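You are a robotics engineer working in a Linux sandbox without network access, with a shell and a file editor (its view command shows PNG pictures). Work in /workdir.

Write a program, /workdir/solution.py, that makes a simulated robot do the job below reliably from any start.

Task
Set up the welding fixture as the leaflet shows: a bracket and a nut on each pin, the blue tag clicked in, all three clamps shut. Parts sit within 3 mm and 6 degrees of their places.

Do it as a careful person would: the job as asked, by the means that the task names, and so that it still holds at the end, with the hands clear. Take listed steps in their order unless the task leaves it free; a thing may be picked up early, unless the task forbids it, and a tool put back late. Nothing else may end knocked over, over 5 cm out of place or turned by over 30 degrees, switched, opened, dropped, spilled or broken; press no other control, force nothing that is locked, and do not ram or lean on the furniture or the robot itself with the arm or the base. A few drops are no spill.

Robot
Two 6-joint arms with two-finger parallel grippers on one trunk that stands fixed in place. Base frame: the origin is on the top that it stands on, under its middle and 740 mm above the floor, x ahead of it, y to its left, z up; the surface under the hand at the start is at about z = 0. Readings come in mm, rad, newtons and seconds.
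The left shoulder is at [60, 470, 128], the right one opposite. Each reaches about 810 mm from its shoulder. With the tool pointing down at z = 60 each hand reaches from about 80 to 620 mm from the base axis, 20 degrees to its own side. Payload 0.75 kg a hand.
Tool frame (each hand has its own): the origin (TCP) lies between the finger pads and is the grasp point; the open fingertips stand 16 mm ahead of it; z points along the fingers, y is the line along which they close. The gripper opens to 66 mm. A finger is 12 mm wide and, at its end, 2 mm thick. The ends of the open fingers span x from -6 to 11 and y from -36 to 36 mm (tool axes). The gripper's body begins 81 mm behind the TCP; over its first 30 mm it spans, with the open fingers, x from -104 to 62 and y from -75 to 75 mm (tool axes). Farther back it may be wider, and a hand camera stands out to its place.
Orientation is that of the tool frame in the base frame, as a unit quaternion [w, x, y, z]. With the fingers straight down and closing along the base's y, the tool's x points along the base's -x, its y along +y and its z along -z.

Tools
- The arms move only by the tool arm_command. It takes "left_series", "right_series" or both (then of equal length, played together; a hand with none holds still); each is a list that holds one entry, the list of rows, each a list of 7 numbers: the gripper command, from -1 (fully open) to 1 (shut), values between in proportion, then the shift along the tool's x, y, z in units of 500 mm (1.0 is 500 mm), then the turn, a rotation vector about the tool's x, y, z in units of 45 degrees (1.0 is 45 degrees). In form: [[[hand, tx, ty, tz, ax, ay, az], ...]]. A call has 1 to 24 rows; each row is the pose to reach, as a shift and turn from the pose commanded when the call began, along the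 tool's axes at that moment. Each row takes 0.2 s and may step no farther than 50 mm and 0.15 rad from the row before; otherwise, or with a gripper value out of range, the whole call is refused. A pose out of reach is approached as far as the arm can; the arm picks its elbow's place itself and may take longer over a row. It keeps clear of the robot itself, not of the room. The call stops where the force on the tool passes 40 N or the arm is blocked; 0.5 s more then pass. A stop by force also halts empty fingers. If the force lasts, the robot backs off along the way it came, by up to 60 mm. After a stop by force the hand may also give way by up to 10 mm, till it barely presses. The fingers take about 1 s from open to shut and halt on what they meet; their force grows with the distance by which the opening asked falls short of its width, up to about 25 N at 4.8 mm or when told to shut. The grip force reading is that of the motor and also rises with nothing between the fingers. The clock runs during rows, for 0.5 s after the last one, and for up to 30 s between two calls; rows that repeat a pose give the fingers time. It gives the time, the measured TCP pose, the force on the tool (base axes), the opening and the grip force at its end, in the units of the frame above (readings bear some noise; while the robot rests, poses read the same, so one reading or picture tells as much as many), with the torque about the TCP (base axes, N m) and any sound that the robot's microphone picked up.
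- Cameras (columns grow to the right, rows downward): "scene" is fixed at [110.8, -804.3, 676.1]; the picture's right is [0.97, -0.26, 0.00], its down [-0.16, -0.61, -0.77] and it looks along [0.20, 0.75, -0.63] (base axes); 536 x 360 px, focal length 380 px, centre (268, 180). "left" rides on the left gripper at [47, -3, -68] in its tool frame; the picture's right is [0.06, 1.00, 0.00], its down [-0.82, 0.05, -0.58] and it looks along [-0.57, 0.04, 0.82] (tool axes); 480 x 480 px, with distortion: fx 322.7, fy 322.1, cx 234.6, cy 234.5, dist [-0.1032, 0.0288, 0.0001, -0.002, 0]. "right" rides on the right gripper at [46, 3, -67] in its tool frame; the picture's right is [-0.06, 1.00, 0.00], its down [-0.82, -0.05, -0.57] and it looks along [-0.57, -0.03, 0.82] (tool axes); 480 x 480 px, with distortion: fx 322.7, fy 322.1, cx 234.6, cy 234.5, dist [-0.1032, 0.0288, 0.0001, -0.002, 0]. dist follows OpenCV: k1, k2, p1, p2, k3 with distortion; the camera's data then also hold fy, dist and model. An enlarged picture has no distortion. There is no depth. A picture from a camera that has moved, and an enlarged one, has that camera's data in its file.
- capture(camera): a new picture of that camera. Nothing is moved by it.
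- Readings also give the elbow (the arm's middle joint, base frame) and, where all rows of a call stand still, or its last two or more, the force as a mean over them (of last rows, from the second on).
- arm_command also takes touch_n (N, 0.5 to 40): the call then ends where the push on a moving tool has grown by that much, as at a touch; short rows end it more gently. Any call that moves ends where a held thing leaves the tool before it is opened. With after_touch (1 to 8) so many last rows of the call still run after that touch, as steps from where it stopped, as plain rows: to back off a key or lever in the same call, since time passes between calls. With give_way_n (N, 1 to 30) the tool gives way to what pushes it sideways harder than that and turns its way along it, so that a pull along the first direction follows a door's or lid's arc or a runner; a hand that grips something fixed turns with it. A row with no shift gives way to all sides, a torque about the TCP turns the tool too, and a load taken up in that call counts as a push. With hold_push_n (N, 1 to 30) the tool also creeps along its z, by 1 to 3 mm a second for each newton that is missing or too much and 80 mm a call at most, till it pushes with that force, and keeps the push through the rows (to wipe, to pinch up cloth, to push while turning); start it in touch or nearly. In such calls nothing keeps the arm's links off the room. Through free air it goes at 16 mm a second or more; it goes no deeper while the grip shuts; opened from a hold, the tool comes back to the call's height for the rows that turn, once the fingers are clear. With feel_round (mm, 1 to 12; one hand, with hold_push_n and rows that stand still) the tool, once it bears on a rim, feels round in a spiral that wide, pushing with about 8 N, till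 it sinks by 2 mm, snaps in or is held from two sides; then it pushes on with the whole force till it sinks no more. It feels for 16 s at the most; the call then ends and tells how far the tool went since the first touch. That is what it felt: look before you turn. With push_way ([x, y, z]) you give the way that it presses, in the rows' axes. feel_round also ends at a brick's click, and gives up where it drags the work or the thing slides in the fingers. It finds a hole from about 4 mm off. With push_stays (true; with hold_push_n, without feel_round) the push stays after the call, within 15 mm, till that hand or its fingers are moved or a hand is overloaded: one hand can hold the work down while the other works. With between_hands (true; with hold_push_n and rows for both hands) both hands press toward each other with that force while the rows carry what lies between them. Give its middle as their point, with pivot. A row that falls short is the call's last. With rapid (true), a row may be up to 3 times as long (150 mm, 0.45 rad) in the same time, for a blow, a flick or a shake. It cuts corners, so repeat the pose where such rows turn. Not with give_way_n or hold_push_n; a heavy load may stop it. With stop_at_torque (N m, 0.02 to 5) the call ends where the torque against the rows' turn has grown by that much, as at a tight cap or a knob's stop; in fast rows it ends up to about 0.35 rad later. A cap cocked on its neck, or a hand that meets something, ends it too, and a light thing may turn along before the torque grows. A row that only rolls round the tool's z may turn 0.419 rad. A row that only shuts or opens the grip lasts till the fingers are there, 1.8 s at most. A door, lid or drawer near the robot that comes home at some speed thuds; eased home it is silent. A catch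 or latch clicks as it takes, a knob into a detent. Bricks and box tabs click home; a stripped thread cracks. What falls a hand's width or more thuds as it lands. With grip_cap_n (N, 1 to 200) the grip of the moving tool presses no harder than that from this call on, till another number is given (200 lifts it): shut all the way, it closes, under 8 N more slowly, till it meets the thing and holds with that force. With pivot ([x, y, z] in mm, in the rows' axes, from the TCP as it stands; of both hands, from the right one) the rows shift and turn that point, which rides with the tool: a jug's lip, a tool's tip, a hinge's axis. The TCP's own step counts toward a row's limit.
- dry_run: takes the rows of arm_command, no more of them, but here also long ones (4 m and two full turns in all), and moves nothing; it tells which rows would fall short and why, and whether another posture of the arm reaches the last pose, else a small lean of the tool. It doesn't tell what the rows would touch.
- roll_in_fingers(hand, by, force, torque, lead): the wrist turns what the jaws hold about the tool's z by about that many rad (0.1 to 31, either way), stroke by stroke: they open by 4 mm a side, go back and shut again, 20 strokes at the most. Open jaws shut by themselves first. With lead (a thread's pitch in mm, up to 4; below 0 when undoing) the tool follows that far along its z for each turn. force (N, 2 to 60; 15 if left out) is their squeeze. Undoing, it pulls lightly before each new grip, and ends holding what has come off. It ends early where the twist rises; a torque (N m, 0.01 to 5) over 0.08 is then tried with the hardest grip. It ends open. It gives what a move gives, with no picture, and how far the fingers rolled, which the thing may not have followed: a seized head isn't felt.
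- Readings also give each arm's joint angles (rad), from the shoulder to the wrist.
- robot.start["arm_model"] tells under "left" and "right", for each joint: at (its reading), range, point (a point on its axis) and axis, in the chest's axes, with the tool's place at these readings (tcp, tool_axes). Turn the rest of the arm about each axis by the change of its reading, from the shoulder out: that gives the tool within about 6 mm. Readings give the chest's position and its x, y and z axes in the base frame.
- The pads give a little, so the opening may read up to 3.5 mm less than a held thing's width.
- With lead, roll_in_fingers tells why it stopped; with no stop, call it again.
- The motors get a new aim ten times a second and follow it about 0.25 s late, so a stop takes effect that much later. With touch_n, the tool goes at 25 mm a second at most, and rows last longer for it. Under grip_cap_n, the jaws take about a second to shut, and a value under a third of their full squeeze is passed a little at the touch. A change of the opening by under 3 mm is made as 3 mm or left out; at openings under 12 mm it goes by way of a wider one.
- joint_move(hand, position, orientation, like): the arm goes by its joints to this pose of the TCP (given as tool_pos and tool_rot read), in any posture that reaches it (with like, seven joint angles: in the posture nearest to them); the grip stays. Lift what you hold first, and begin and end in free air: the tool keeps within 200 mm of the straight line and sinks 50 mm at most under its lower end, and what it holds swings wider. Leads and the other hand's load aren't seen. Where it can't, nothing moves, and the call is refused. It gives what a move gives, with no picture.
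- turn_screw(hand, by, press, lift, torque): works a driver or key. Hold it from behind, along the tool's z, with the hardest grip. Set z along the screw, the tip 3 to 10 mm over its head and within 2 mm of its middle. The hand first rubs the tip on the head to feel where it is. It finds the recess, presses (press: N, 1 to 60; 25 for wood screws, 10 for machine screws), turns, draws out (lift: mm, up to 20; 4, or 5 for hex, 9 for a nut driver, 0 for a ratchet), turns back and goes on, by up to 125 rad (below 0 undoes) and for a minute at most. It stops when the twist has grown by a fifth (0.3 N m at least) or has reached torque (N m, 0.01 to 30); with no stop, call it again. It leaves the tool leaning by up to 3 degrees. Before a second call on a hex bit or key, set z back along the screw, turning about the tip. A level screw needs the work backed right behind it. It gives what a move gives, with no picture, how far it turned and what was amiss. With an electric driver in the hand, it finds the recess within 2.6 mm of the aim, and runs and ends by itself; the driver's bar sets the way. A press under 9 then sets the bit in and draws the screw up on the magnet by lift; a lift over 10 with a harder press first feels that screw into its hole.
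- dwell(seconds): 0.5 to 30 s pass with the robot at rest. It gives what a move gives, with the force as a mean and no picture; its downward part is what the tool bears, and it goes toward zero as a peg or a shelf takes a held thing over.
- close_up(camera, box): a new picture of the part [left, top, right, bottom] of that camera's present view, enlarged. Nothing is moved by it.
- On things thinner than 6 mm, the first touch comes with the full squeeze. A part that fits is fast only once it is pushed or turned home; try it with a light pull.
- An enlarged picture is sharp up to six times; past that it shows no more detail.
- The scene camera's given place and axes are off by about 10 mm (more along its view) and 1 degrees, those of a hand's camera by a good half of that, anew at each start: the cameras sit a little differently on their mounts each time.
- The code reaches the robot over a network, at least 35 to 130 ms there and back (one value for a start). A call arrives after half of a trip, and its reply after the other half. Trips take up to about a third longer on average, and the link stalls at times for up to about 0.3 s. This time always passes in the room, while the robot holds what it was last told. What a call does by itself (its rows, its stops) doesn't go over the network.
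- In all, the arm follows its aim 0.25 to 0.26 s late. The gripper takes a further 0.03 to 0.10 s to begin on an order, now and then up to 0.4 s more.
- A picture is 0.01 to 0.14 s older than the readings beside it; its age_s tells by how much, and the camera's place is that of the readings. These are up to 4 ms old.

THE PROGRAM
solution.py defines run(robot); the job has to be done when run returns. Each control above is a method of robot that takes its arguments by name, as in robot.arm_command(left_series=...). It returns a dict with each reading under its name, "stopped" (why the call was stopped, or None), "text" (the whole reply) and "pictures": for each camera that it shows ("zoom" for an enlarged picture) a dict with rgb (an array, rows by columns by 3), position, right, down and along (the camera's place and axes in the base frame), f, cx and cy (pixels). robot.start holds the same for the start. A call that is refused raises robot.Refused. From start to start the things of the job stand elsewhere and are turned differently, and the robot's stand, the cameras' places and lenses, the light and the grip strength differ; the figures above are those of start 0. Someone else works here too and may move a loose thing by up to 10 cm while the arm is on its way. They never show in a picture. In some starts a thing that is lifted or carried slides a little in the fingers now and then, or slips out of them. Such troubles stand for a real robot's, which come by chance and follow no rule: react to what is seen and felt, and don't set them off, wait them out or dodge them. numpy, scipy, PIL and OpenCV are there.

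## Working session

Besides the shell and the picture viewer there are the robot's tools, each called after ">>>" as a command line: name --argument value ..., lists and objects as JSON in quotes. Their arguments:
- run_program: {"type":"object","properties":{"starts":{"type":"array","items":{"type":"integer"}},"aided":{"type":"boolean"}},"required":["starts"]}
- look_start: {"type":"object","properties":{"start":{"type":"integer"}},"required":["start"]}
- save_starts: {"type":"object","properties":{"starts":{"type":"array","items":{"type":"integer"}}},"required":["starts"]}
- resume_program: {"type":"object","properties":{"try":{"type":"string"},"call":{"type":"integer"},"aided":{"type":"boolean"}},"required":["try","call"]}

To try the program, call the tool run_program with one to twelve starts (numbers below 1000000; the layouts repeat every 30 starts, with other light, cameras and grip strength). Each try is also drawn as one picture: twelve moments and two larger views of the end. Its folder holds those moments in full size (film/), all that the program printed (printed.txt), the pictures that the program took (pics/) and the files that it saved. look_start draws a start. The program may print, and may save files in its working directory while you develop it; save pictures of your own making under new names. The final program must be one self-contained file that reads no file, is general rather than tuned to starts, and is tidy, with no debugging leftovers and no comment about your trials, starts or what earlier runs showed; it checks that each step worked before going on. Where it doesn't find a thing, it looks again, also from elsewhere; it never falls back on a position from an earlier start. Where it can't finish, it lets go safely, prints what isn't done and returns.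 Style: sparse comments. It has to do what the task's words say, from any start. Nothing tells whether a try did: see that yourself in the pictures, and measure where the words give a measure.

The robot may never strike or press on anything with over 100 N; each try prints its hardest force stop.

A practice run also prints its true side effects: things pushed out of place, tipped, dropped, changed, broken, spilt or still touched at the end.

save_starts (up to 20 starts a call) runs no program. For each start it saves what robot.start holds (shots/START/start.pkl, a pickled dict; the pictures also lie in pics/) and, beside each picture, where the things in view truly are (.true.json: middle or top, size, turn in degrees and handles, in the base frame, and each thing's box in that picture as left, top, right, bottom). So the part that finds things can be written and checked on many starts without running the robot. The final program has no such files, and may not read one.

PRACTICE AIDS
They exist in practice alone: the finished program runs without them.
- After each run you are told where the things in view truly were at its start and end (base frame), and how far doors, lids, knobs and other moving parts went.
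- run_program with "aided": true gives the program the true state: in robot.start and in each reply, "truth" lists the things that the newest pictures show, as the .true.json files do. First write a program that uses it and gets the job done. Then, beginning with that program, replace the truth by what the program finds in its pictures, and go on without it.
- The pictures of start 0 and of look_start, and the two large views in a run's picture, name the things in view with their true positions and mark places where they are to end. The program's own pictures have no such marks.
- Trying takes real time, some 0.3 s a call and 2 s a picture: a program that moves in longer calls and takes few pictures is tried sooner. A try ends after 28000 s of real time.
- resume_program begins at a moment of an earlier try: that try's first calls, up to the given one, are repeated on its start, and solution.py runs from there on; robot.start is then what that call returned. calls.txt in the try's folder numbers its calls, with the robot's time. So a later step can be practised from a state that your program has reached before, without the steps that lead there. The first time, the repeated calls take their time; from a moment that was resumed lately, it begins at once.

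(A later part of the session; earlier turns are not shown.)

```bash
cd /workdir; cat src/c_vision.py
```

```text
# ---------------------------------------------------------------- seeing

def camera_pose(picture):
    u, _, v = np.linalg.svd(np.array([picture["right"], picture["down"], picture["along"]]).T)
    pose = shift(*picture["position"])
    pose[:3, :3] = u @ v
    return pose


class Fit:
    """An edge fit: the pose, its information, how many edge points were in sight and the share that matched."""

    def __init__(self, pose, information=None, count=0, share=0.0):
        self.pose, self.information, self.count, self.share = pose, information, count, share


class View:
    """An undistorted picture of a hand's camera."""

    def __init__(self, picture, arm):
        self.arm, self.width = arm, arm.width
        self.q = inverse(inv(arm.shoulder) @ camera_pose(picture) @ inv(arm.given_mount))
        self.focal = np.array([picture["f"], picture.get("fy", picture["f"])])
        self.middle = np.array([picture["cx"], picture["cy"]])
        self.size = np.array(picture["rgb"].shape[1::-1])
        lens = np.r_[np.c_[np.diag(self.focal), self.middle], [[0, 0, 1]]]
        maps = cv2.initUndistortRectifyMap(lens, np.array(picture.get("dist", np.zeros(5)), float), None, lens,
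                                           tuple(self.size), cv2.CV_32FC1)
        self.rgb = cv2.remap(picture["rgb"], *maps, cv2.INTER_CUBIC, borderMode=cv2.BORDER_REPLICATE)
        self.place()

    def place(self):
        self.tool = self.arm.tool_at(self.q)
        self.camera = self.tool @ self.arm.mount
        self.eye = self.camera[:3, 3]
        self.fingers = [Thing(shape, self.tool @ shift(y=side * self.width / 2)) for side, shape in FINGERS.items()]

    def blurred(self, sigma):
        return cv2.GaussianBlur(self.rgb.astype(np.float32), (0, 0), sigma)

    def project(self, pose, points):
        local = apply(inv(self.camera) @ pose, points)
        return local[..., :2] / np.maximum(local[..., 2:], 1) * self.focal + self.middle

    def on_level(self, pixels, z):
        flat = (np.asarray(pixels) - self.middle) / self.focal
        rays = np.c_[flat, np.ones(len(flat))] @ self.camera[:3, :3].T
        return self.eye + rays * ((z - self.eye[2]) / np.minimum(rays[:, 2], -0.05))[:, None]

    def in_sight(self, points, others):
        pixels = self.project(np.eye(4), points)
        seen = ((pixels > 4) & (pixels < self.size - 5)).all(1)
        for other in self.fingers + list(others):
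            seen[seen] = ~other.hides(points[seen], self.eye, 0.7)
        return seen

    def edges(self, shape, pose, others):
        points, tangents = shape.edges(apply(inv(pose), self.eye))
        world = apply(pose, points)
        lifted = world + 1.2 * (self.eye - world) / norm(self.eye - world)[:, None]
        seen = self.in_sight(lifted, others) & ~Thing(shape, pose).hides(world, self.eye, -0.25)
        return points[seen], tangents[seen]

    def normals(self, pose, points, tangents):
        pixels = self.project(pose, points)
        along = self.project(pose, points + 0.1 * tangents) - pixels
        return pixels, along[:, ::-1] * (-1, 1) / (norm(along)[:, None] + 1e-9)

    def scan(self, shape, pose, others, reach, turn=0.0, axes=(0, 1)):
        """Best match of the edges on a grid of shifts along two of the shape's axes and turns about its z."""
        points, tangents = self.edges(shape, pose, others)
        if len(points) < 8:
            return pose
        points, tangents = (column[::len(column) // 160 + 1] for column in (points, tangents))
        pixel = norm(apply(pose, shape.centre) - self.eye) / self.focal[0]
        step = max(pixel, reach / 16)
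        image = self.blurred(step / pixel)
        gradient = [cv2.Sobel(image, -1, dx, 1 - dx) * step / pixel / 8 for dx in (1, 0)]
        steps = np.arange(-round(reach / step), round(reach / step) + 1) * step
        shifts = np.array(list(itertools.product(steps, steps))) @ np.eye(3)[list(axes)]
        turns = math.ceil(turn * shape.radius / step / 2)
        best = (-1, pose)
        for angle in np.linspace(-turn, turn, 2 * turns + 1) if turns else [0]:
            turned = pose @ rz(angle)
            normals = self.normals(turned, points, tangents)[1].astype(np.float32)
            pixels = self.project(turned, points + shifts[:, None]).astype(np.float32)
            across = norm(sum(cv2.remap(g, pixels, None, cv2.INTER_LINEAR) * normals[:, i, None]
                              for i, g in enumerate(gradient)))
            scores = (across / (across + 8)).mean(1) * (1 - 0.1 * (norm(shifts) / reach) ** 2)
            if scores.max() > best[0]:
                best = (scores.max(), turned @ shift(*shifts[scores.argmax()]))
        return best[1]

    def fit(self, shape, pose, others, spread, about=(0, 0, 0), ranges=(4, 3, 2, 1.5)):
        """Draws the shape's edges onto the picture's; spread tells how far it may shift and turn about a point."""
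        prior, lever = pose, np.eye(6)
        lever[:3, 3:] = np.cross(about, np.eye(3))
        stiffness = lever.T @ np.diag(1 / np.array(spread, float) ** 2) @ lever
        image = self.blurred(0.7)
        for reach in ranges:
            points, tangents = self.edges(shape, pose, others)
            if len(points) < 8:
                return Fit(pose)
            pixels, normals = self.normals(pose, points, tangents)
            offsets, found = nearest_edges(image, pixels, normals, reach)
            targets = pixels + normals * offsets[:, None]
            for _ in range(3):
                relative = inv(self.camera) @ pose
                local = apply(relative, points)
                misses = ((self.project(pose, points) - targets) * normals).sum(1)
                pull = normals * self.focal / local[:, 2:]
                pull = np.c_[pull, -(pull * local[:, :2]).sum(1) / local[:, 2]] @ relative[:3, :3]
                slopes = np.c_[pull, np.cross(points, pull)]
                weights = found / (1 + (3 * misses / reach) ** 2)
                information = slopes.T @ (slopes * weights[:, None])
                error = slopes.T @ (weights * misses) + stiffness @ to_vector(inv(prior) @ pose)
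                pose = pose @ from_vector(-np.linalg.solve(information + stiffness, error))
        return Fit(pose, information, len(points), float((found & (abs(misses) < 0.8)).mean()))

    def colours(self):
        """Masks of what is not the table's teal, by the colour names of the parts."""
        r, g, b = cv2.split(self.blurred(1.0))
        teal = (g - r) / (g + r + 12)
        table = (teal > 0.1) & (teal < 0.45) & (b < 1.45 * g) & (g > 30)
        level, light = (np.median(teal[table]), np.median(g[table])) if table.sum() > 2000 else (0.25, 80)
        plain = teal < 0.45 * level
        return {"any": plain, "white": plain & (g > light) & (r < 1.5 * b),
                "blue": (b > 1.45 * g + 4) & (b > 1.8 * r),
                "copper": (r > 1.7 * b + 6) & (r > 1.25 * g) & (g > 1.15 * b),
                "red": (r > 2.3 * g) & (r > 2 * b) & (r > 50) & (g < 1.3 * b)}

    def open_table(self, others, level=0.0):
        """Mask of the pixels whose sight reaches the level past the fingers and the given things."""
        u, v = np.meshgrid(np.arange(0, self.size[0], 4) + 1.5, np.arange(0, self.size[1], 4) + 1.5)
        points = self.on_level(np.c_[u.ravel(), v.ravel()], level + 1)
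        seen = norm(points - self.eye) < 2.2 * (self.eye[2] - level)
        for other in self.fingers + list(others):
            seen[seen] = ~other.hides(points[seen], self.eye, 2.0 if other in self.fingers else 3.0)
        return cv2.resize(seen.reshape(u.shape).astype(np.uint8), tuple(self.size), interpolation=cv2.INTER_NEAREST) > 0

    def outline(self, shape, pose, size, corner=0.0, zoom=1.0):
        mask = np.zeros((size, size), np.uint8)
        for piece in shape.pieces:
            pixels = np.clip((self.project(pose, piece) - corner) * zoom, -2000, 2000)
            cv2.fillConvexPoly(mask, cv2.convexHull(np.round(pixels * 8).astype(np.int32)), 1, shift=3)
        return mask

    def evidence(self, kind, seen):
        """For each pixel, how well it suits the inside and the surroundings of a thing of this kind."""
        own, other = self.colours[kind.colour], self.colours["any"]
        inside = np.select([own, other], [1, 0.3], -1)
        outside = 1 - 2 * (own if kind.colour in ("blue", "copper") else other)
        return np.float32(inside * seen), np.float32(outside * seen)

    def detect(self, kinds, others, level=0.0):
        """Score, kind and pose of each thing that rests on the level."""
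        seen, found = self.open_table(others, level), []
        scale, claimed = self.focal[0] / (self.eye[2] - level), np.zeros(seen.shape, np.uint8)
        for colour in ("blue", "copper", "any"):
            group = [kind for kind in kinds if kind.colour.replace("white", "any") == colour]
            for _ in range(8 if group else 0):
                size = max(3, round(0.5 * scale * min(kind.width for kind in group)))
                dense = cv2.blur(np.float32(self.colours[colour] & seen & (claimed == 0)), (size, size))
                if dense.max() < 0.7:
                    break
                blobs = cv2.connectedComponents(np.uint8(dense > dense.max() - 0.1))[1]
                blob = blobs == blobs.flat[dense.argmax()]
                pixels = np.argwhere(blob)[:, ::-1]
                seed = pixels[norm(pixels - pixels.mean(0)).argmin()]
                score, kind, pose = max((self.explain(kind, rest, seed, level, seen)
                                         for kind in group for rest in kind.rests), key=lambda entry: entry[0])
                if score > 0.3:
                    found.append((score, kind, pose))
                    blob = self.outline(kind.shape, pose, len(seen))
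                    cv2.circle(blob, seed.tolist(), size, 1, -1)
                claimed |= cv2.dilate(np.uint8(blob), np.ones((size + 2, size + 2)))
        return found

    def explain(self, kind, rest, pixel, level, seen):
        """The best match of a kind, lying in the given way, with the blob at the pixel."""
        evidence, centre = self.evidence(kind, seen), apply(rest, kind.shape.centre)
        upright = rest[2, 2] > 0.9
        period = kind.period if upright else 2 * math.pi
        at = self.on_level([pixel], level + centre[2])[0]
        pose = shift(*at - centre) @ rest
        for turns, slack in ((np.arange(0, period + 0.01, 0.2), 0.7 * kind.shape.radius),
                             (np.linspace(-0.15, 0.15, 7) if period else [0], 6)):
            at = apply(pose, kind.shape.centre)
            score, pose = self.match(kind.shape, [shift(*at) @ rz(a) @ shift(*-at) @ pose for a in turns], evidence, slack)
        body = self.outline(kind.shape, pose, len(seen))
        rim = 2 * math.ceil(7 * self.focal[0] / norm(self.eye - at)) + 1
        share = seen[cv2.dilate(body, np.ones((rim, rim))) > 0].sum() / max(cv2.dilate(body, np.ones((rim, rim))).sum(), 1)
        return score / (0.4 + 0.6 * share) - 0.02 * (not upright), kind, pose

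    def match(self, shape, poses, evidence, slack):
        """The pose, shifted by up to slack, whose outline is filled with the colour and has none around it."""
        centre = apply(poses[0], shape.centre)
        middle = self.project(np.eye(4), centre)
        scale = self.focal[0] / max(apply(inv(self.camera), centre)[2], 40)
        zoom = min(1.0, 36 / (shape.radius * scale))
        half, slide, rim = (math.ceil(length * scale * zoom) for length in (1.35 * shape.radius + 8, slack, 7))
        cut = np.c_[np.eye(2) * zoom, half + slide - middle * zoom]
        images = [cv2.warpAffine(image, cut, (2 * (half + slide) + 1,) * 2) for image in evidence]
        best = (-9, poses[0])
        for pose in poses:
            body = self.outline(shape, pose, 2 * half + 1, middle - half / zoom, zoom)
            around = cv2.dilate(body, cv2.getStructuringElement(cv2.MORPH_ELLIPSE, (2 * rim + 1,) * 2)) - body
            scores = sum(cv2.matchTemplate(image, np.float32(mask), cv2.TM_CCORR) / max(int(mask.sum()), 1)
                         for image, mask in zip(images, (body, around))) / 2
            _, score, _, place = cv2.minMaxLoc(scores)
            if score > best[0]:
                pixel = middle + (np.array(place) - slide) / zoom
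                best = (score, shift(*self.on_level([pixel], centre[2])[0] - centre) @ pose)
        return best

    def locate(self, thing, others, reach, turn=0.12):
        """Fits a thing that rests near its pose; None if it is not there."""
        kind, pose = thing.kind, thing.pose
        upright = pose[2, 2] > 0.9
        if upright:
            pose = self.scan(kind.shape, pose, others, reach, turn if kind.period else 0)
        spread = (5, 5, 0.5, 0.003, 0.003, 0.1 if kind.period else 1e-4) if upright else (3, 3, 3, 0.1, 0.1, 0.02)
        fit = self.fit(kind.shape, pose, others, spread)
        fit.filled = self.filled(kind, fit.pose, others)
        return fit

    def filled(self, kind, pose, others):
        """The share of a thing's surface in sight that has its colour."""
        points = apply(pose, kind.shape.centre + 0.85 * (kind.cloud - kind.shape.centre))
        lifted = points + 4 * (self.eye - points) / norm(self.eye - points)[:, None]
        u, v = np.round(self.project(np.eye(4), points[self.in_sight(lifted, others)])).astype(int).T
        return self.colours[kind.colour][v, u].sum() / max(len(u), 5)


def nearest_edges(image, pixels, normals, reach):
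    """Offset along each normal to the strongest near edge, and whether there is one."""
    steps = np.arange(-reach - 1, reach + 1.01, 0.5)
    across = pixels[:, None] + steps[:, None] * normals[:, None]
    along = (normals[:, ::-1] * (-1, 1))[:, None]
    profiles = sum(cv2.remap(image, (across + k * along).astype(np.float32), None, cv2.INTER_LINEAR,
                             borderMode=cv2.BORDER_REPLICATE) for k in (-1, 0, 1)) / 3
    slopes = norm(np.gradient(profiles, steps, axis=1)) / math.sqrt(3)
    before, here, after = slopes[:, :-2], slopes[:, 1:-1], slopes[:, 2:]
    peaks = np.where((here >= before) & (here > after), here, 0)
    best = np.arange(len(pixels)), np.argmax(peaks * np.exp(-(steps[1:-1] / reach) ** 2), axis=1)
    bend = np.minimum(before[best] - 2 * here[best] + after[best], -1e-6)
    offsets = steps[1:-1][best[1]] + np.clip(0.25 * (before[best] - after[best]) / bend, -0.5, 0.5)
    return offsets, peaks[best] > 1.5 + 0.006 * profiles.mean((1, 2))


def find_plate(views):
    """Rough pose of the plate: a rectangle that is not table, with three red handles behind it."""
    cell = 4
    grid = np.stack(np.meshgrid(np.arange(-100, 750, cell), np.arange(-450, 450, cell), indexing="ij"), -1)
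    solid, handles = np.zeros((2, *grid.shape[:2]), np.float32)
    for view in views:
        colours, seen = view.colours, view.open_table([])
        for image, z, total in ((colours["any"] * 2 - 1, TOP, solid), (colours["red"], PIVOT_Z, handles)):
            pixels = view.project(shift(z=z), np.dstack([grid, np.zeros(grid.shape[:2])])).astype(np.float32)
            total += cv2.remap((image * seen).astype(np.float32), pixels, None, cv2.INTER_LINEAR)
    solid, handles = np.clip(solid, -1, 1), cv2.dilate(np.clip(handles, 0, 1), np.ones((5, 5)))
    window = np.stack(np.meshgrid(*[np.arange(-65, 66) * cell] * 2, indexing="ij"), -1)
    found = []
    for yaw in np.radians(np.arange(-40, 41, 2)):
        x, y = np.moveaxis(window @ rz(yaw)[:2, :2], -1, 0)
        out = np.maximum(abs(x - 35) - 120, abs(y) - 160)
        body = np.select([out < -30, out < 0, (out < 25) & (x < 150)], [0.4, 1, -1])
        grips = (abs(x - PIVOT_X - 54) < 28) & (abs((y + 50) % 100 - 50) < 8) & (abs(y) < 120)
        scores = sum(cv2.filter2D(image, -1, (weight * mask / abs(mask).sum()).astype(np.float32), borderType=0)
                     for image, mask, weight in ((solid, body, 1), (handles, grips, 0.3)))
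        found.append((scores.max(), yaw, *grid.reshape(-1, 2)[scores.argmax()]))
    _, yaw, x, y = max(found)
    return shift(x, y) @ rz(yaw)




def find_leaflet(views, others):
    """Pose of the leaflet that leans behind the plate: light inside its border and not beyond it."""
    slope = np.array([191, 0, 263]) / 325
    up, across = np.arange(10, 200, 20), np.arange(-200, 201, 20)
    border = [[a * slope + (0, side * (210 + out), 2) for a in up for side in (-1, 1)]
              + [(0, y, 2) - out * slope * (1, 1, out < 0) for y in across] for out in (-5, 5)]
    shifts = np.array(list(itertools.product(np.arange(190, 310, 4), np.arange(-180, 181, 5), [0])))
    lights = [cv2.blur(np.float32((view.colours["white"] * 2 - 1) * view.open_table(others)), (5, 5)) for view in views]
    found = []
    for yaw in np.radians(np.arange(-9, 9.1, 1.5)):
        scores = 0
        for view, light in zip(views, lights):
            for points, sign in zip(border, (1, -1)):
                pixels = view.project(np.eye(4), apply(rz(yaw), points) + shifts[:, None])
                scores += sign * cv2.remap(light, np.float32(pixels), None, cv2.INTER_LINEAR).sum(1)
        found.append((scores.max(), yaw, *shifts[scores.argmax()]))
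    _, yaw, x, y, _ = max(found)
    return shift(x, y) @ rz(yaw)
```

```bash
cd /workdir; cat src/d_arm.py src/e_cell.py
```

```text
# ---------------------------------------------------------------- one arm

WIDEST = 66.0
# The soft joints trail their command: by sag and friction per N m of load, and by friction without load.
SAG = np.array([0, 3.0, 1.9, 0, 0, 0]) / 1000
LOAD_FRICTION = np.array([0, 2.0, 1.1, 0, 0, 0]) / 1000
FRICTION = np.array([2.0, 2.5, 2.5, 2.5, 3.5, 3.0]) / 1000
# Calibration: joint offsets, the camera's seat on its mount, the shoulder's place.
CALIBRATION_SPREAD = np.array([0.1, 0.02, 0.02, 0.04, 0.04, 0.04, 6, 6, 6, 0.01, 0.01, 0.01, 30, 30, 3])


class Arm:
    """Joint values are the motors' readings; poses are true ones, through the calibration."""

    def __init__(self, robot, side):
        self.robot, self.side = robot, side
        self.sign = 1 if side == "left" else -1
        self.joint_signs = np.array([-1, 1, 1, -1, 1, -1]) if side == "left" else np.ones(6)
        self.shoulder = shift(60, 470 * self.sign, 128)
        self.heard = []
        self.note(robot.start)
        self.given_mount = inv(self.shoulder @ forward(self.q)) @ camera_pose(robot.start["pictures"][side])
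        self.base_frame, self.sightings = np.eye(4), []
        self.set_calibration(np.zeros(15))
        self.opening, self.aim = WIDEST, self.q
        self.lean, self.bias = np.zeros(6), np.zeros(6)
        self.command = self.shoulder @ forward(self.q)
        self.load = None
        self.synced = False

    def note(self, reply):
        self.reply, self.width = reply, reply[self.side + "_gripper_width"]
        self.force = np.array(reply.get(self.side + "_mean force", reply[self.side + "_wrist_force"]))
        self.heard += [line for line in reply["text"].splitlines() if line.startswith("heard")]
        q = np.delete(reply[self.side + "_joint angles"], 2) * self.joint_signs
        pose = forward(q)
        pose[:3, 3] = reply[self.side + "_tool_pos"] - self.shoulder[:3, 3]
        finer = inverse(pose)
        self.q = finer if finer is not None and abs(finer - q).max() < 0.01 else q

    def set_calibration(self, values):
        self.calibration, self.offsets = values, values[:6]
        self.mount = from_vector(values[6:12]) @ self.given_mount
        self.root = shift(*values[12:]) @ self.base_frame @ self.shoulder

    def calibrate(self):
        """Fits the calibration to all sightings of the plate; returns how many agree with it."""
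        def misses(values):
            self.set_calibration(values)
            return np.array([weight @ to_vector(camera @ inv(self.tool_at(q) @ self.mount))
                             for q, camera, weight in self.sightings])

        values = self.calibration
        for turn in range(8):
            miss = misses(values)
            slopes = np.stack([(misses(values + step) - miss) / 1e-4 for step in np.eye(15) * 1e-4], -1)
            squares = (miss ** 2).sum(1)
            weights = 1 / (1 + squares / max(15, 2 * np.median(squares))) ** 2 if turn > 2 else np.ones(len(miss))
            normal = np.einsum("nij,n,nik->jk", slopes, weights, slopes) + np.diag(CALIBRATION_SPREAD ** -2)
            values = values - np.linalg.solve(
                normal, np.einsum("nij,n,ni->j", slopes, weights, miss) + values / CALIBRATION_SPREAD ** 2)
        return int(((misses(values) ** 2).sum(1) < 40).sum())

    def sight_plate(self, view, fit):
        scatter = np.linalg.inv(fit.information + 1e-6 * np.eye(6)) * 0.3 + np.diag([0.25] * 3 + [0.001] * 3) ** 2
        self.sightings.append((view.q, inv(fit.pose) @ view.camera, np.linalg.cholesky(np.linalg.inv(scatter)).T))

    def tool_at(self, q):
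        return self.root @ forward(q + self.offsets)

    @property
    def tool(self):
        return self.tool_at(self.q)

    def solve(self, pose, slack=0.0):
        q = inverse(inv(self.root) @ pose)
        if q is None:
            return None
        q -= self.offsets
        return q if ((q > LOWEST - slack) & (q < HIGHEST + slack / 3)).all() else None

    def look(self):
        return View(self.robot.capture(camera=self.side)["pictures"][self.side], self)

    def sync(self):
        """Makes the commanded pose known again after a stop; the hand must be in free air."""
        if not self.synced:
            x, y, z, w = Rotation.from_matrix(self.command[:3, :3]).as_quat()
            self.note(self.robot.joint_move(hand=self.side, position=self.command[:3, 3].tolist(),
                                            orientation=[w, x, y, z], like=self.reply[self.side + "_joint angles"]))
            self.synced = True

    def commands(self, path):
        for q in path:
            self.lean = np.clip(self.lean + (q - self.aim) / 0.002, -1, 1)
            self.aim = q
            load = weight_torques(q)
            yield self.shoulder @ forward(q + self.bias - SAG * load + self.lean * (FRICTION + LOAD_FRICTION * abs(load)))

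    def send(self, poses, **options):
        """Plays commanded poses as rows; returns why the arm stopped, if it did."""
        steps, last = [], self.command
        for pose in poses:
            move = to_vector(inv(last) @ pose)
            count = max(1, math.ceil(max(norm(move[:3]) / 48, norm(move[3:]) / 0.145)))
            steps += [last @ from_vector(move * (i + 1) / count) for i in range(count)]
            last = pose
        while steps:
            chunk, steps = steps[:24], steps[24:]
            rows = [[1 - 2 * self.opening / WIDEST,
                     *(to_vector(inv(self.command) @ pose) / np.repeat([500, math.pi / 4], 3)).tolist()] for pose in chunk]
            self.note(self.robot.arm_command(**{self.side + "_series": [rows]}, **options))
            self.command = chunk[-1]
            if self.reply["stopped"]:
                self.command, self.aim, self.synced = self.shoulder @ forward(self.q), self.q, False
                return self.reply["stopped"]
        return None

    def follow(self, path, hold=2, **options):
        return self.send(list(self.commands(list(path) + [path[-1]] * hold)), **options)

    def line(self, goal, step):
        """Joint values along a straight line from the present aim."""
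        start = self.tool_at(self.aim)
        move = to_vector(inv(start) @ goal)
        count = max(1, math.ceil(max(norm(move[:3]) / step, norm(move[3:]) / 0.06)))
        path = [self.solve(start @ from_vector(move * (i + 1) / count), slack=0.12) for i in range(count)]
        if any(q is None for q in path):
            raise Failed("a pose is out of reach")
        return path

    def slide(self, goal, step=8.0, hold=2):
        stop = self.follow(self.line(goal, step), hold)
        if stop:
            raise Failed(stop)

    def learn(self, gain=1.0):
        """Takes what the arm falls short of its aim into the next commands."""
        self.bias = np.clip(self.bias + gain * (self.aim - self.q), -0.03, 0.03)

    def land(self, goal, way, tolerance):
        """Comes down the way to the goal, again while it ends too far off; tells whether it got there."""
        for attempt in range(4):
            if attempt:
                self.learn(0.8)
                self.slide(shift(*way * 6) @ goal, hold=0)
            self.slide(goal, step=5, hold=3)
            miss = norm(self.tool[:3, 3] - goal[:3, 3])
            if miss < tolerance or miss > 6:
                break
        return miss < 2 * tolerance

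    def grip(self, opening):
        self.opening = float(np.clip(opening, 0, WIDEST))
        self.send([self.command] * 2)

    def body(self, q, opening):
        """Points on the hand and the forearm, and the room that each needs."""
        frames = links(q + self.offsets)
        hand = np.concatenate([BODY_CLOUD] + [cloud + (0, side * opening / 2, 0) for side, cloud in FINGER_CLOUDS.items()])
        forearm = apply(self.root @ frames[1], np.outer(np.linspace(0, FOREARM, 11), (1, 0, 0)))
        return (np.r_[apply(self.tool_at(q), hand), forearm],
                np.r_[np.clip((8 - hand[:, 2]) / 15, 0, 5), np.full(len(forearm), 40)])

    def gaps(self, q, opening, things):
        """Spare room between the arm and the table, its own upper arm and each thing."""
        points, needed = self.body(q, opening)
        elbow = apply(self.root @ links(q + self.offsets)[0], ELBOW) - self.root[:3, 3]
        hand = points[:-11] - self.root[:3, 3]
        own = norm(hand - np.clip(hand @ elbow / UPPER_ARM ** 2, 0, 1)[:, None] * elbow).min() - 55
        return np.array([(points[:, 2] - needed).min(), own] + [thing.gap(points, needed) for thing in things])


# ---------------------------------------------------------------- the work cell

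def reach_cost(q):
    """Grows as the arm nears its full stretch or a joint's end."""
    return (np.clip(1 - np.minimum(q - LOWEST, HIGHEST - q) / 0.3, 0, 1) ** 2).sum()


class Cell:
    """Both arms, what stands around them, and the ways between."""

    def __init__(self, robot):
        self.arms = [Arm(robot, "right"), Arm(robot, "left")]
        self.fixed, self.loose, self.levers = [], [], []
        self.plate = Thing(PLATE, np.eye(4))
        self.active = None
        self.chance = np.random.default_rng(0)

    def things(self, *without):
        held = [arm.load.part for arm in self.arms if arm.load]
        return [thing for thing in self.fixed + self.loose if thing not in without and thing not in held]

    def room(self, arm, q, things):
        least = arm.gaps(q, max(arm.opening, arm.width), things).min()
        if arm.load:
            points = apply(arm.tool_at(q) @ arm.load.seat, arm.load.part.kind.cloud)
            least = min([least, points[:, 2].min()] + [thing.gap(points) for thing in things])
        return least

    def sweep(self, arm, corners):
        """Joint values, one for each row, along straight legs in joint space."""
        dense = np.concatenate([np.linspace(a, b, 13)[1:] for a, b in zip(corners, corners[1:])])
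        dense = np.r_[[corners[0]], dense]
        poses = [forward(q) for q in dense]
        moves = np.array([to_vector(inv(a) @ b) for a, b in zip(poses, poses[1:])])
        stride = 22 if arm.load else 32
        along = np.r_[0, np.cumsum(np.maximum(norm(moves[:, :3]) / stride, norm(moves[:, 3:]) / 0.125) + 1e-6)]
        steps = np.full(math.ceil(along[-1]) + 2, 1.0)
        steps[[0, -2, -1]] = 0.5, 0.6, 0.3
        at = np.cumsum(steps) / steps.sum() * along[-1]
        return np.array([np.interp(at, along, column) for column in dense.T]).T

    def route(self, arm, goal):
        """A free way to the goal: straight if it can be, else up and over, else by a detour."""
        things, start = self.things(), arm.aim
        ends = [(arm.tool_at(q)[:3, 3], self.room(arm, q, things)) for q in (start, goal)]

        def free(corners, wanted):
            path = self.sweep(arm, corners)
            path = np.r_[path, (path + np.r_[corners[:1], path[:-1]]) / 2]
            for q in self.chance.permutation(path):
                at = arm.tool_at(q)[:3, 3]
                if self.room(arm, q, things) < min([wanted] + [room - 2 + norm(at - end) / 8 for end, room in ends]):
                    return False
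            return True

        def raised(q, height):
            pose = arm.tool_at(q)
            pose[2, 3] = max(pose[2, 3], height)
            toward = arm.root[:2, 3] - pose[:2, 3]
            found = (arm.solve(shift(*toward / norm(toward) * back) @ pose) for back in range(0, 200, 20))
            return next((q for q in found if q is not None), q)

        for height in (0, 110, 140, 180, 220, 260):
            corners = [start, raised(start, height), raised(goal, height), goal]
            if free(corners, 18):
                return self.sweep(arm, corners)
        return self.sweep(arm, self.detour(start, goal, free))

    def detour(self, start, goal, free):
        """Grows trees of free joint values from both ends until they meet."""
        trees, weights = [[[start]], [[goal]]], np.array([1, 1, 0.7, 0.5, 0.5, 0.25])
        for turn in range(1200):
            own, other, wanted = trees[turn % 2], trees[1 - turn % 2], 15 if turn < 400 else 8
            aim = own[self.chance.integers(len(own))][-1] + self.chance.normal(size=6) * self.chance.uniform(0.02, 0.3) / weights
            aim = np.clip(aim, LOWEST, HIGHEST)
            branch = min(own, key=lambda branch: norm((branch[-1] - aim) * weights))
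            if free([branch[-1], aim], wanted):
                own.append(branch + [aim])
                nearest = min(other, key=lambda branch: norm((branch[-1] - aim) * weights))
                if free([aim, nearest[-1]], wanted):
                    corners = (own[-1] + nearest[::-1])[::-1 if turn % 2 else 1]
                    for i in range(len(corners) - 2, 0, -1):
                        if free([corners[i - 1], corners[i + 1]], wanted):
                            del corners[i]
                    return corners
        raise Failed("no free way")

    def travel(self, arm, goal):
        if self.active not in (None, arm):
            self.park(self.active)
        self.active = arm
        path = self.route(arm, goal)
        arm.bias *= 0.5
        stop = arm.follow(path)
        if stop:
            raise Failed(stop)
        arm.sync()

    def park(self, arm):
        self.travel(arm, inverse(shift(210, -20 * arm.sign, 150) @ pointing_down()))
        self.active = None

    def viewpoint(self, arm, point, distance, turn, roll=0.0):
        """Joint values from which the camera has the point a little above the middle of its picture."""
        pose = turn @ rx(roll)
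        pose[:3, 3] = point - apply(pose, arm.mount[:3, 3] + distance * np.array([-0.42, 0, 0.91]))
        return arm.solve(pose)

    def look_at(self, arm, point, distance, side=None, without=()):
        """Takes a picture of the point from as steep a free place as the arm reaches, if wanted from one side."""
        things, options = self.things(*without), []
        for yaw, pitch in itertools.product(np.arange(24) * math.pi / 12, (-0.45, -0.3, -0.15, 0, 0.15, 0.3)):
            q = self.viewpoint(arm, point, distance, pointing_down(yaw, pitch))
            if q is not None:
                cost = 4 * (pitch + 0.45) ** 2 + reach_cost(q) + 0.1 * abs(q - arm.aim).max()
                if side is not None:
                    cost = 4 * pitch ** 2 + reach_cost(q) - math.cos(yaw - side)
                options.append((cost, q))
        for _, q in sorted(options, key=lambda option: option[0]):
            eye = (arm.tool_at(q) @ arm.mount)[:3, 3]
            if (self.room(arm, q, self.things() + [Thing(MAST_ZONE, self.mast.pose)]) >= 15
                    and not any(thing.hides([point], eye)[0] for thing in things)):
                self.travel(arm, q)
                return arm.look()
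        return None

    def find_fixture(self):
        """Finds the plate, and by looking at it calibrates both arms."""
        for arm in self.arms[::-1]:
            arm.sync()
            self.park(arm)
        for pitch in (-0.1, 0.2):
            views = []
            for arm in self.arms:
                for x, y, yaw in ((250, 200, 0.5), (240, 130, 1.1)):
                    self.travel(arm, arm.solve(shift(x, y * arm.sign, 300) @ pointing_down(-yaw * arm.sign, pitch)))
                    views.append(arm.look())
            self.set_base(inv(find_plate(views)))
            if all(self.calibrate(arm) for arm in self.arms[::-1]):
                return
            for arm in self.arms:
                arm.base_frame, arm.sightings, self.fixed = np.eye(4), [], []
                arm.set_calibration(np.zeros(15))
        raise Failed("the fixture was not found")

    def set_base(self, base):
        self.levers = [Thing(LEVER, shift(PIVOT_X, y, PIVOT_Z)) for y in STATIONS]
        self.leaflet = Thing(LEAFLET, shift(PIVOT_X + 120))
        self.mast, self.feet = Thing(MAST, base), []
        for arm in self.arms:
            arm.base_frame = base
            arm.set_calibration(arm.calibration)
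            self.feet.append(Thing(ARM_FOOT, shift(*arm.root[:2, 3])))
        self.fixed = ([self.plate, self.leaflet, self.mast] + self.feet + self.levers
                      + [Thing(CLAMP_FOOT, shift(PIVOT_X, y)) for y in STATIONS])

    def calibrate(self, arm):
        agreed, seen_from = 0, []
        for _ in range(24):
            options = []
            for _ in range(2000):
                x, y, distance, yaw, pitch, roll = self.chance.uniform(
                    (-30, -100, 170, -math.pi, -0.45, -0.25), (50, 100, 330, math.pi, 0.4, 0.25))
                if agreed < 2:
                    x, y, distance, pitch = 20, y / 3, distance / 4 + 260, pitch / 2
                q = self.viewpoint(arm, np.array([x, y, TOP]), distance, pointing_down(yaw, pitch), roll)
                if q is not None and arm.tool_at(q)[2, 3] > (200 if agreed < 2 else 120) and reach_cost(q) < 0.5:
                    options.append(q)
                if len(options) == 25:
                    break
            options.sort(key=lambda q: -min([norm((q - p) * (2, 2, 1.5, 1.5, 1.5, 0.6)) for p in seen_from] or [0]))
            q = next((q for q in options if self.room(arm, q, self.things()) >= ROOMY
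                      and self.room(arm, q, [Thing(t.shape, shift(z=30) @ t.pose) for t in self.fixed]) >= ROOMY), None)
            if q is None:
                continue
            seen_from.append(q)
            self.travel(arm, q)
            view, others = arm.look(), self.things(self.plate)
            pose = view.scan(PLATE, np.eye(4), others, *((48, 0.12) if agreed < 3 else (16, 0.04)))
            fit = view.fit(PLATE, pose, others, [20] * 3 + [0.1] * 3, ranges=(9, 7, 5, 4, 3, 2, 2))
            if fit.count > 80 and fit.share > 0.7:
                arm.sight_plate(view, fit)
                agreed = arm.calibrate()
            if agreed >= 11:
                break
        self.feet[self.arms.index(arm)].pose = shift(*arm.root[:2, 3])
        self.mast.pose = shift(*np.mean([foot.pose[:2, 3] for foot in self.feet], 0))
        return agreed >= 7
```

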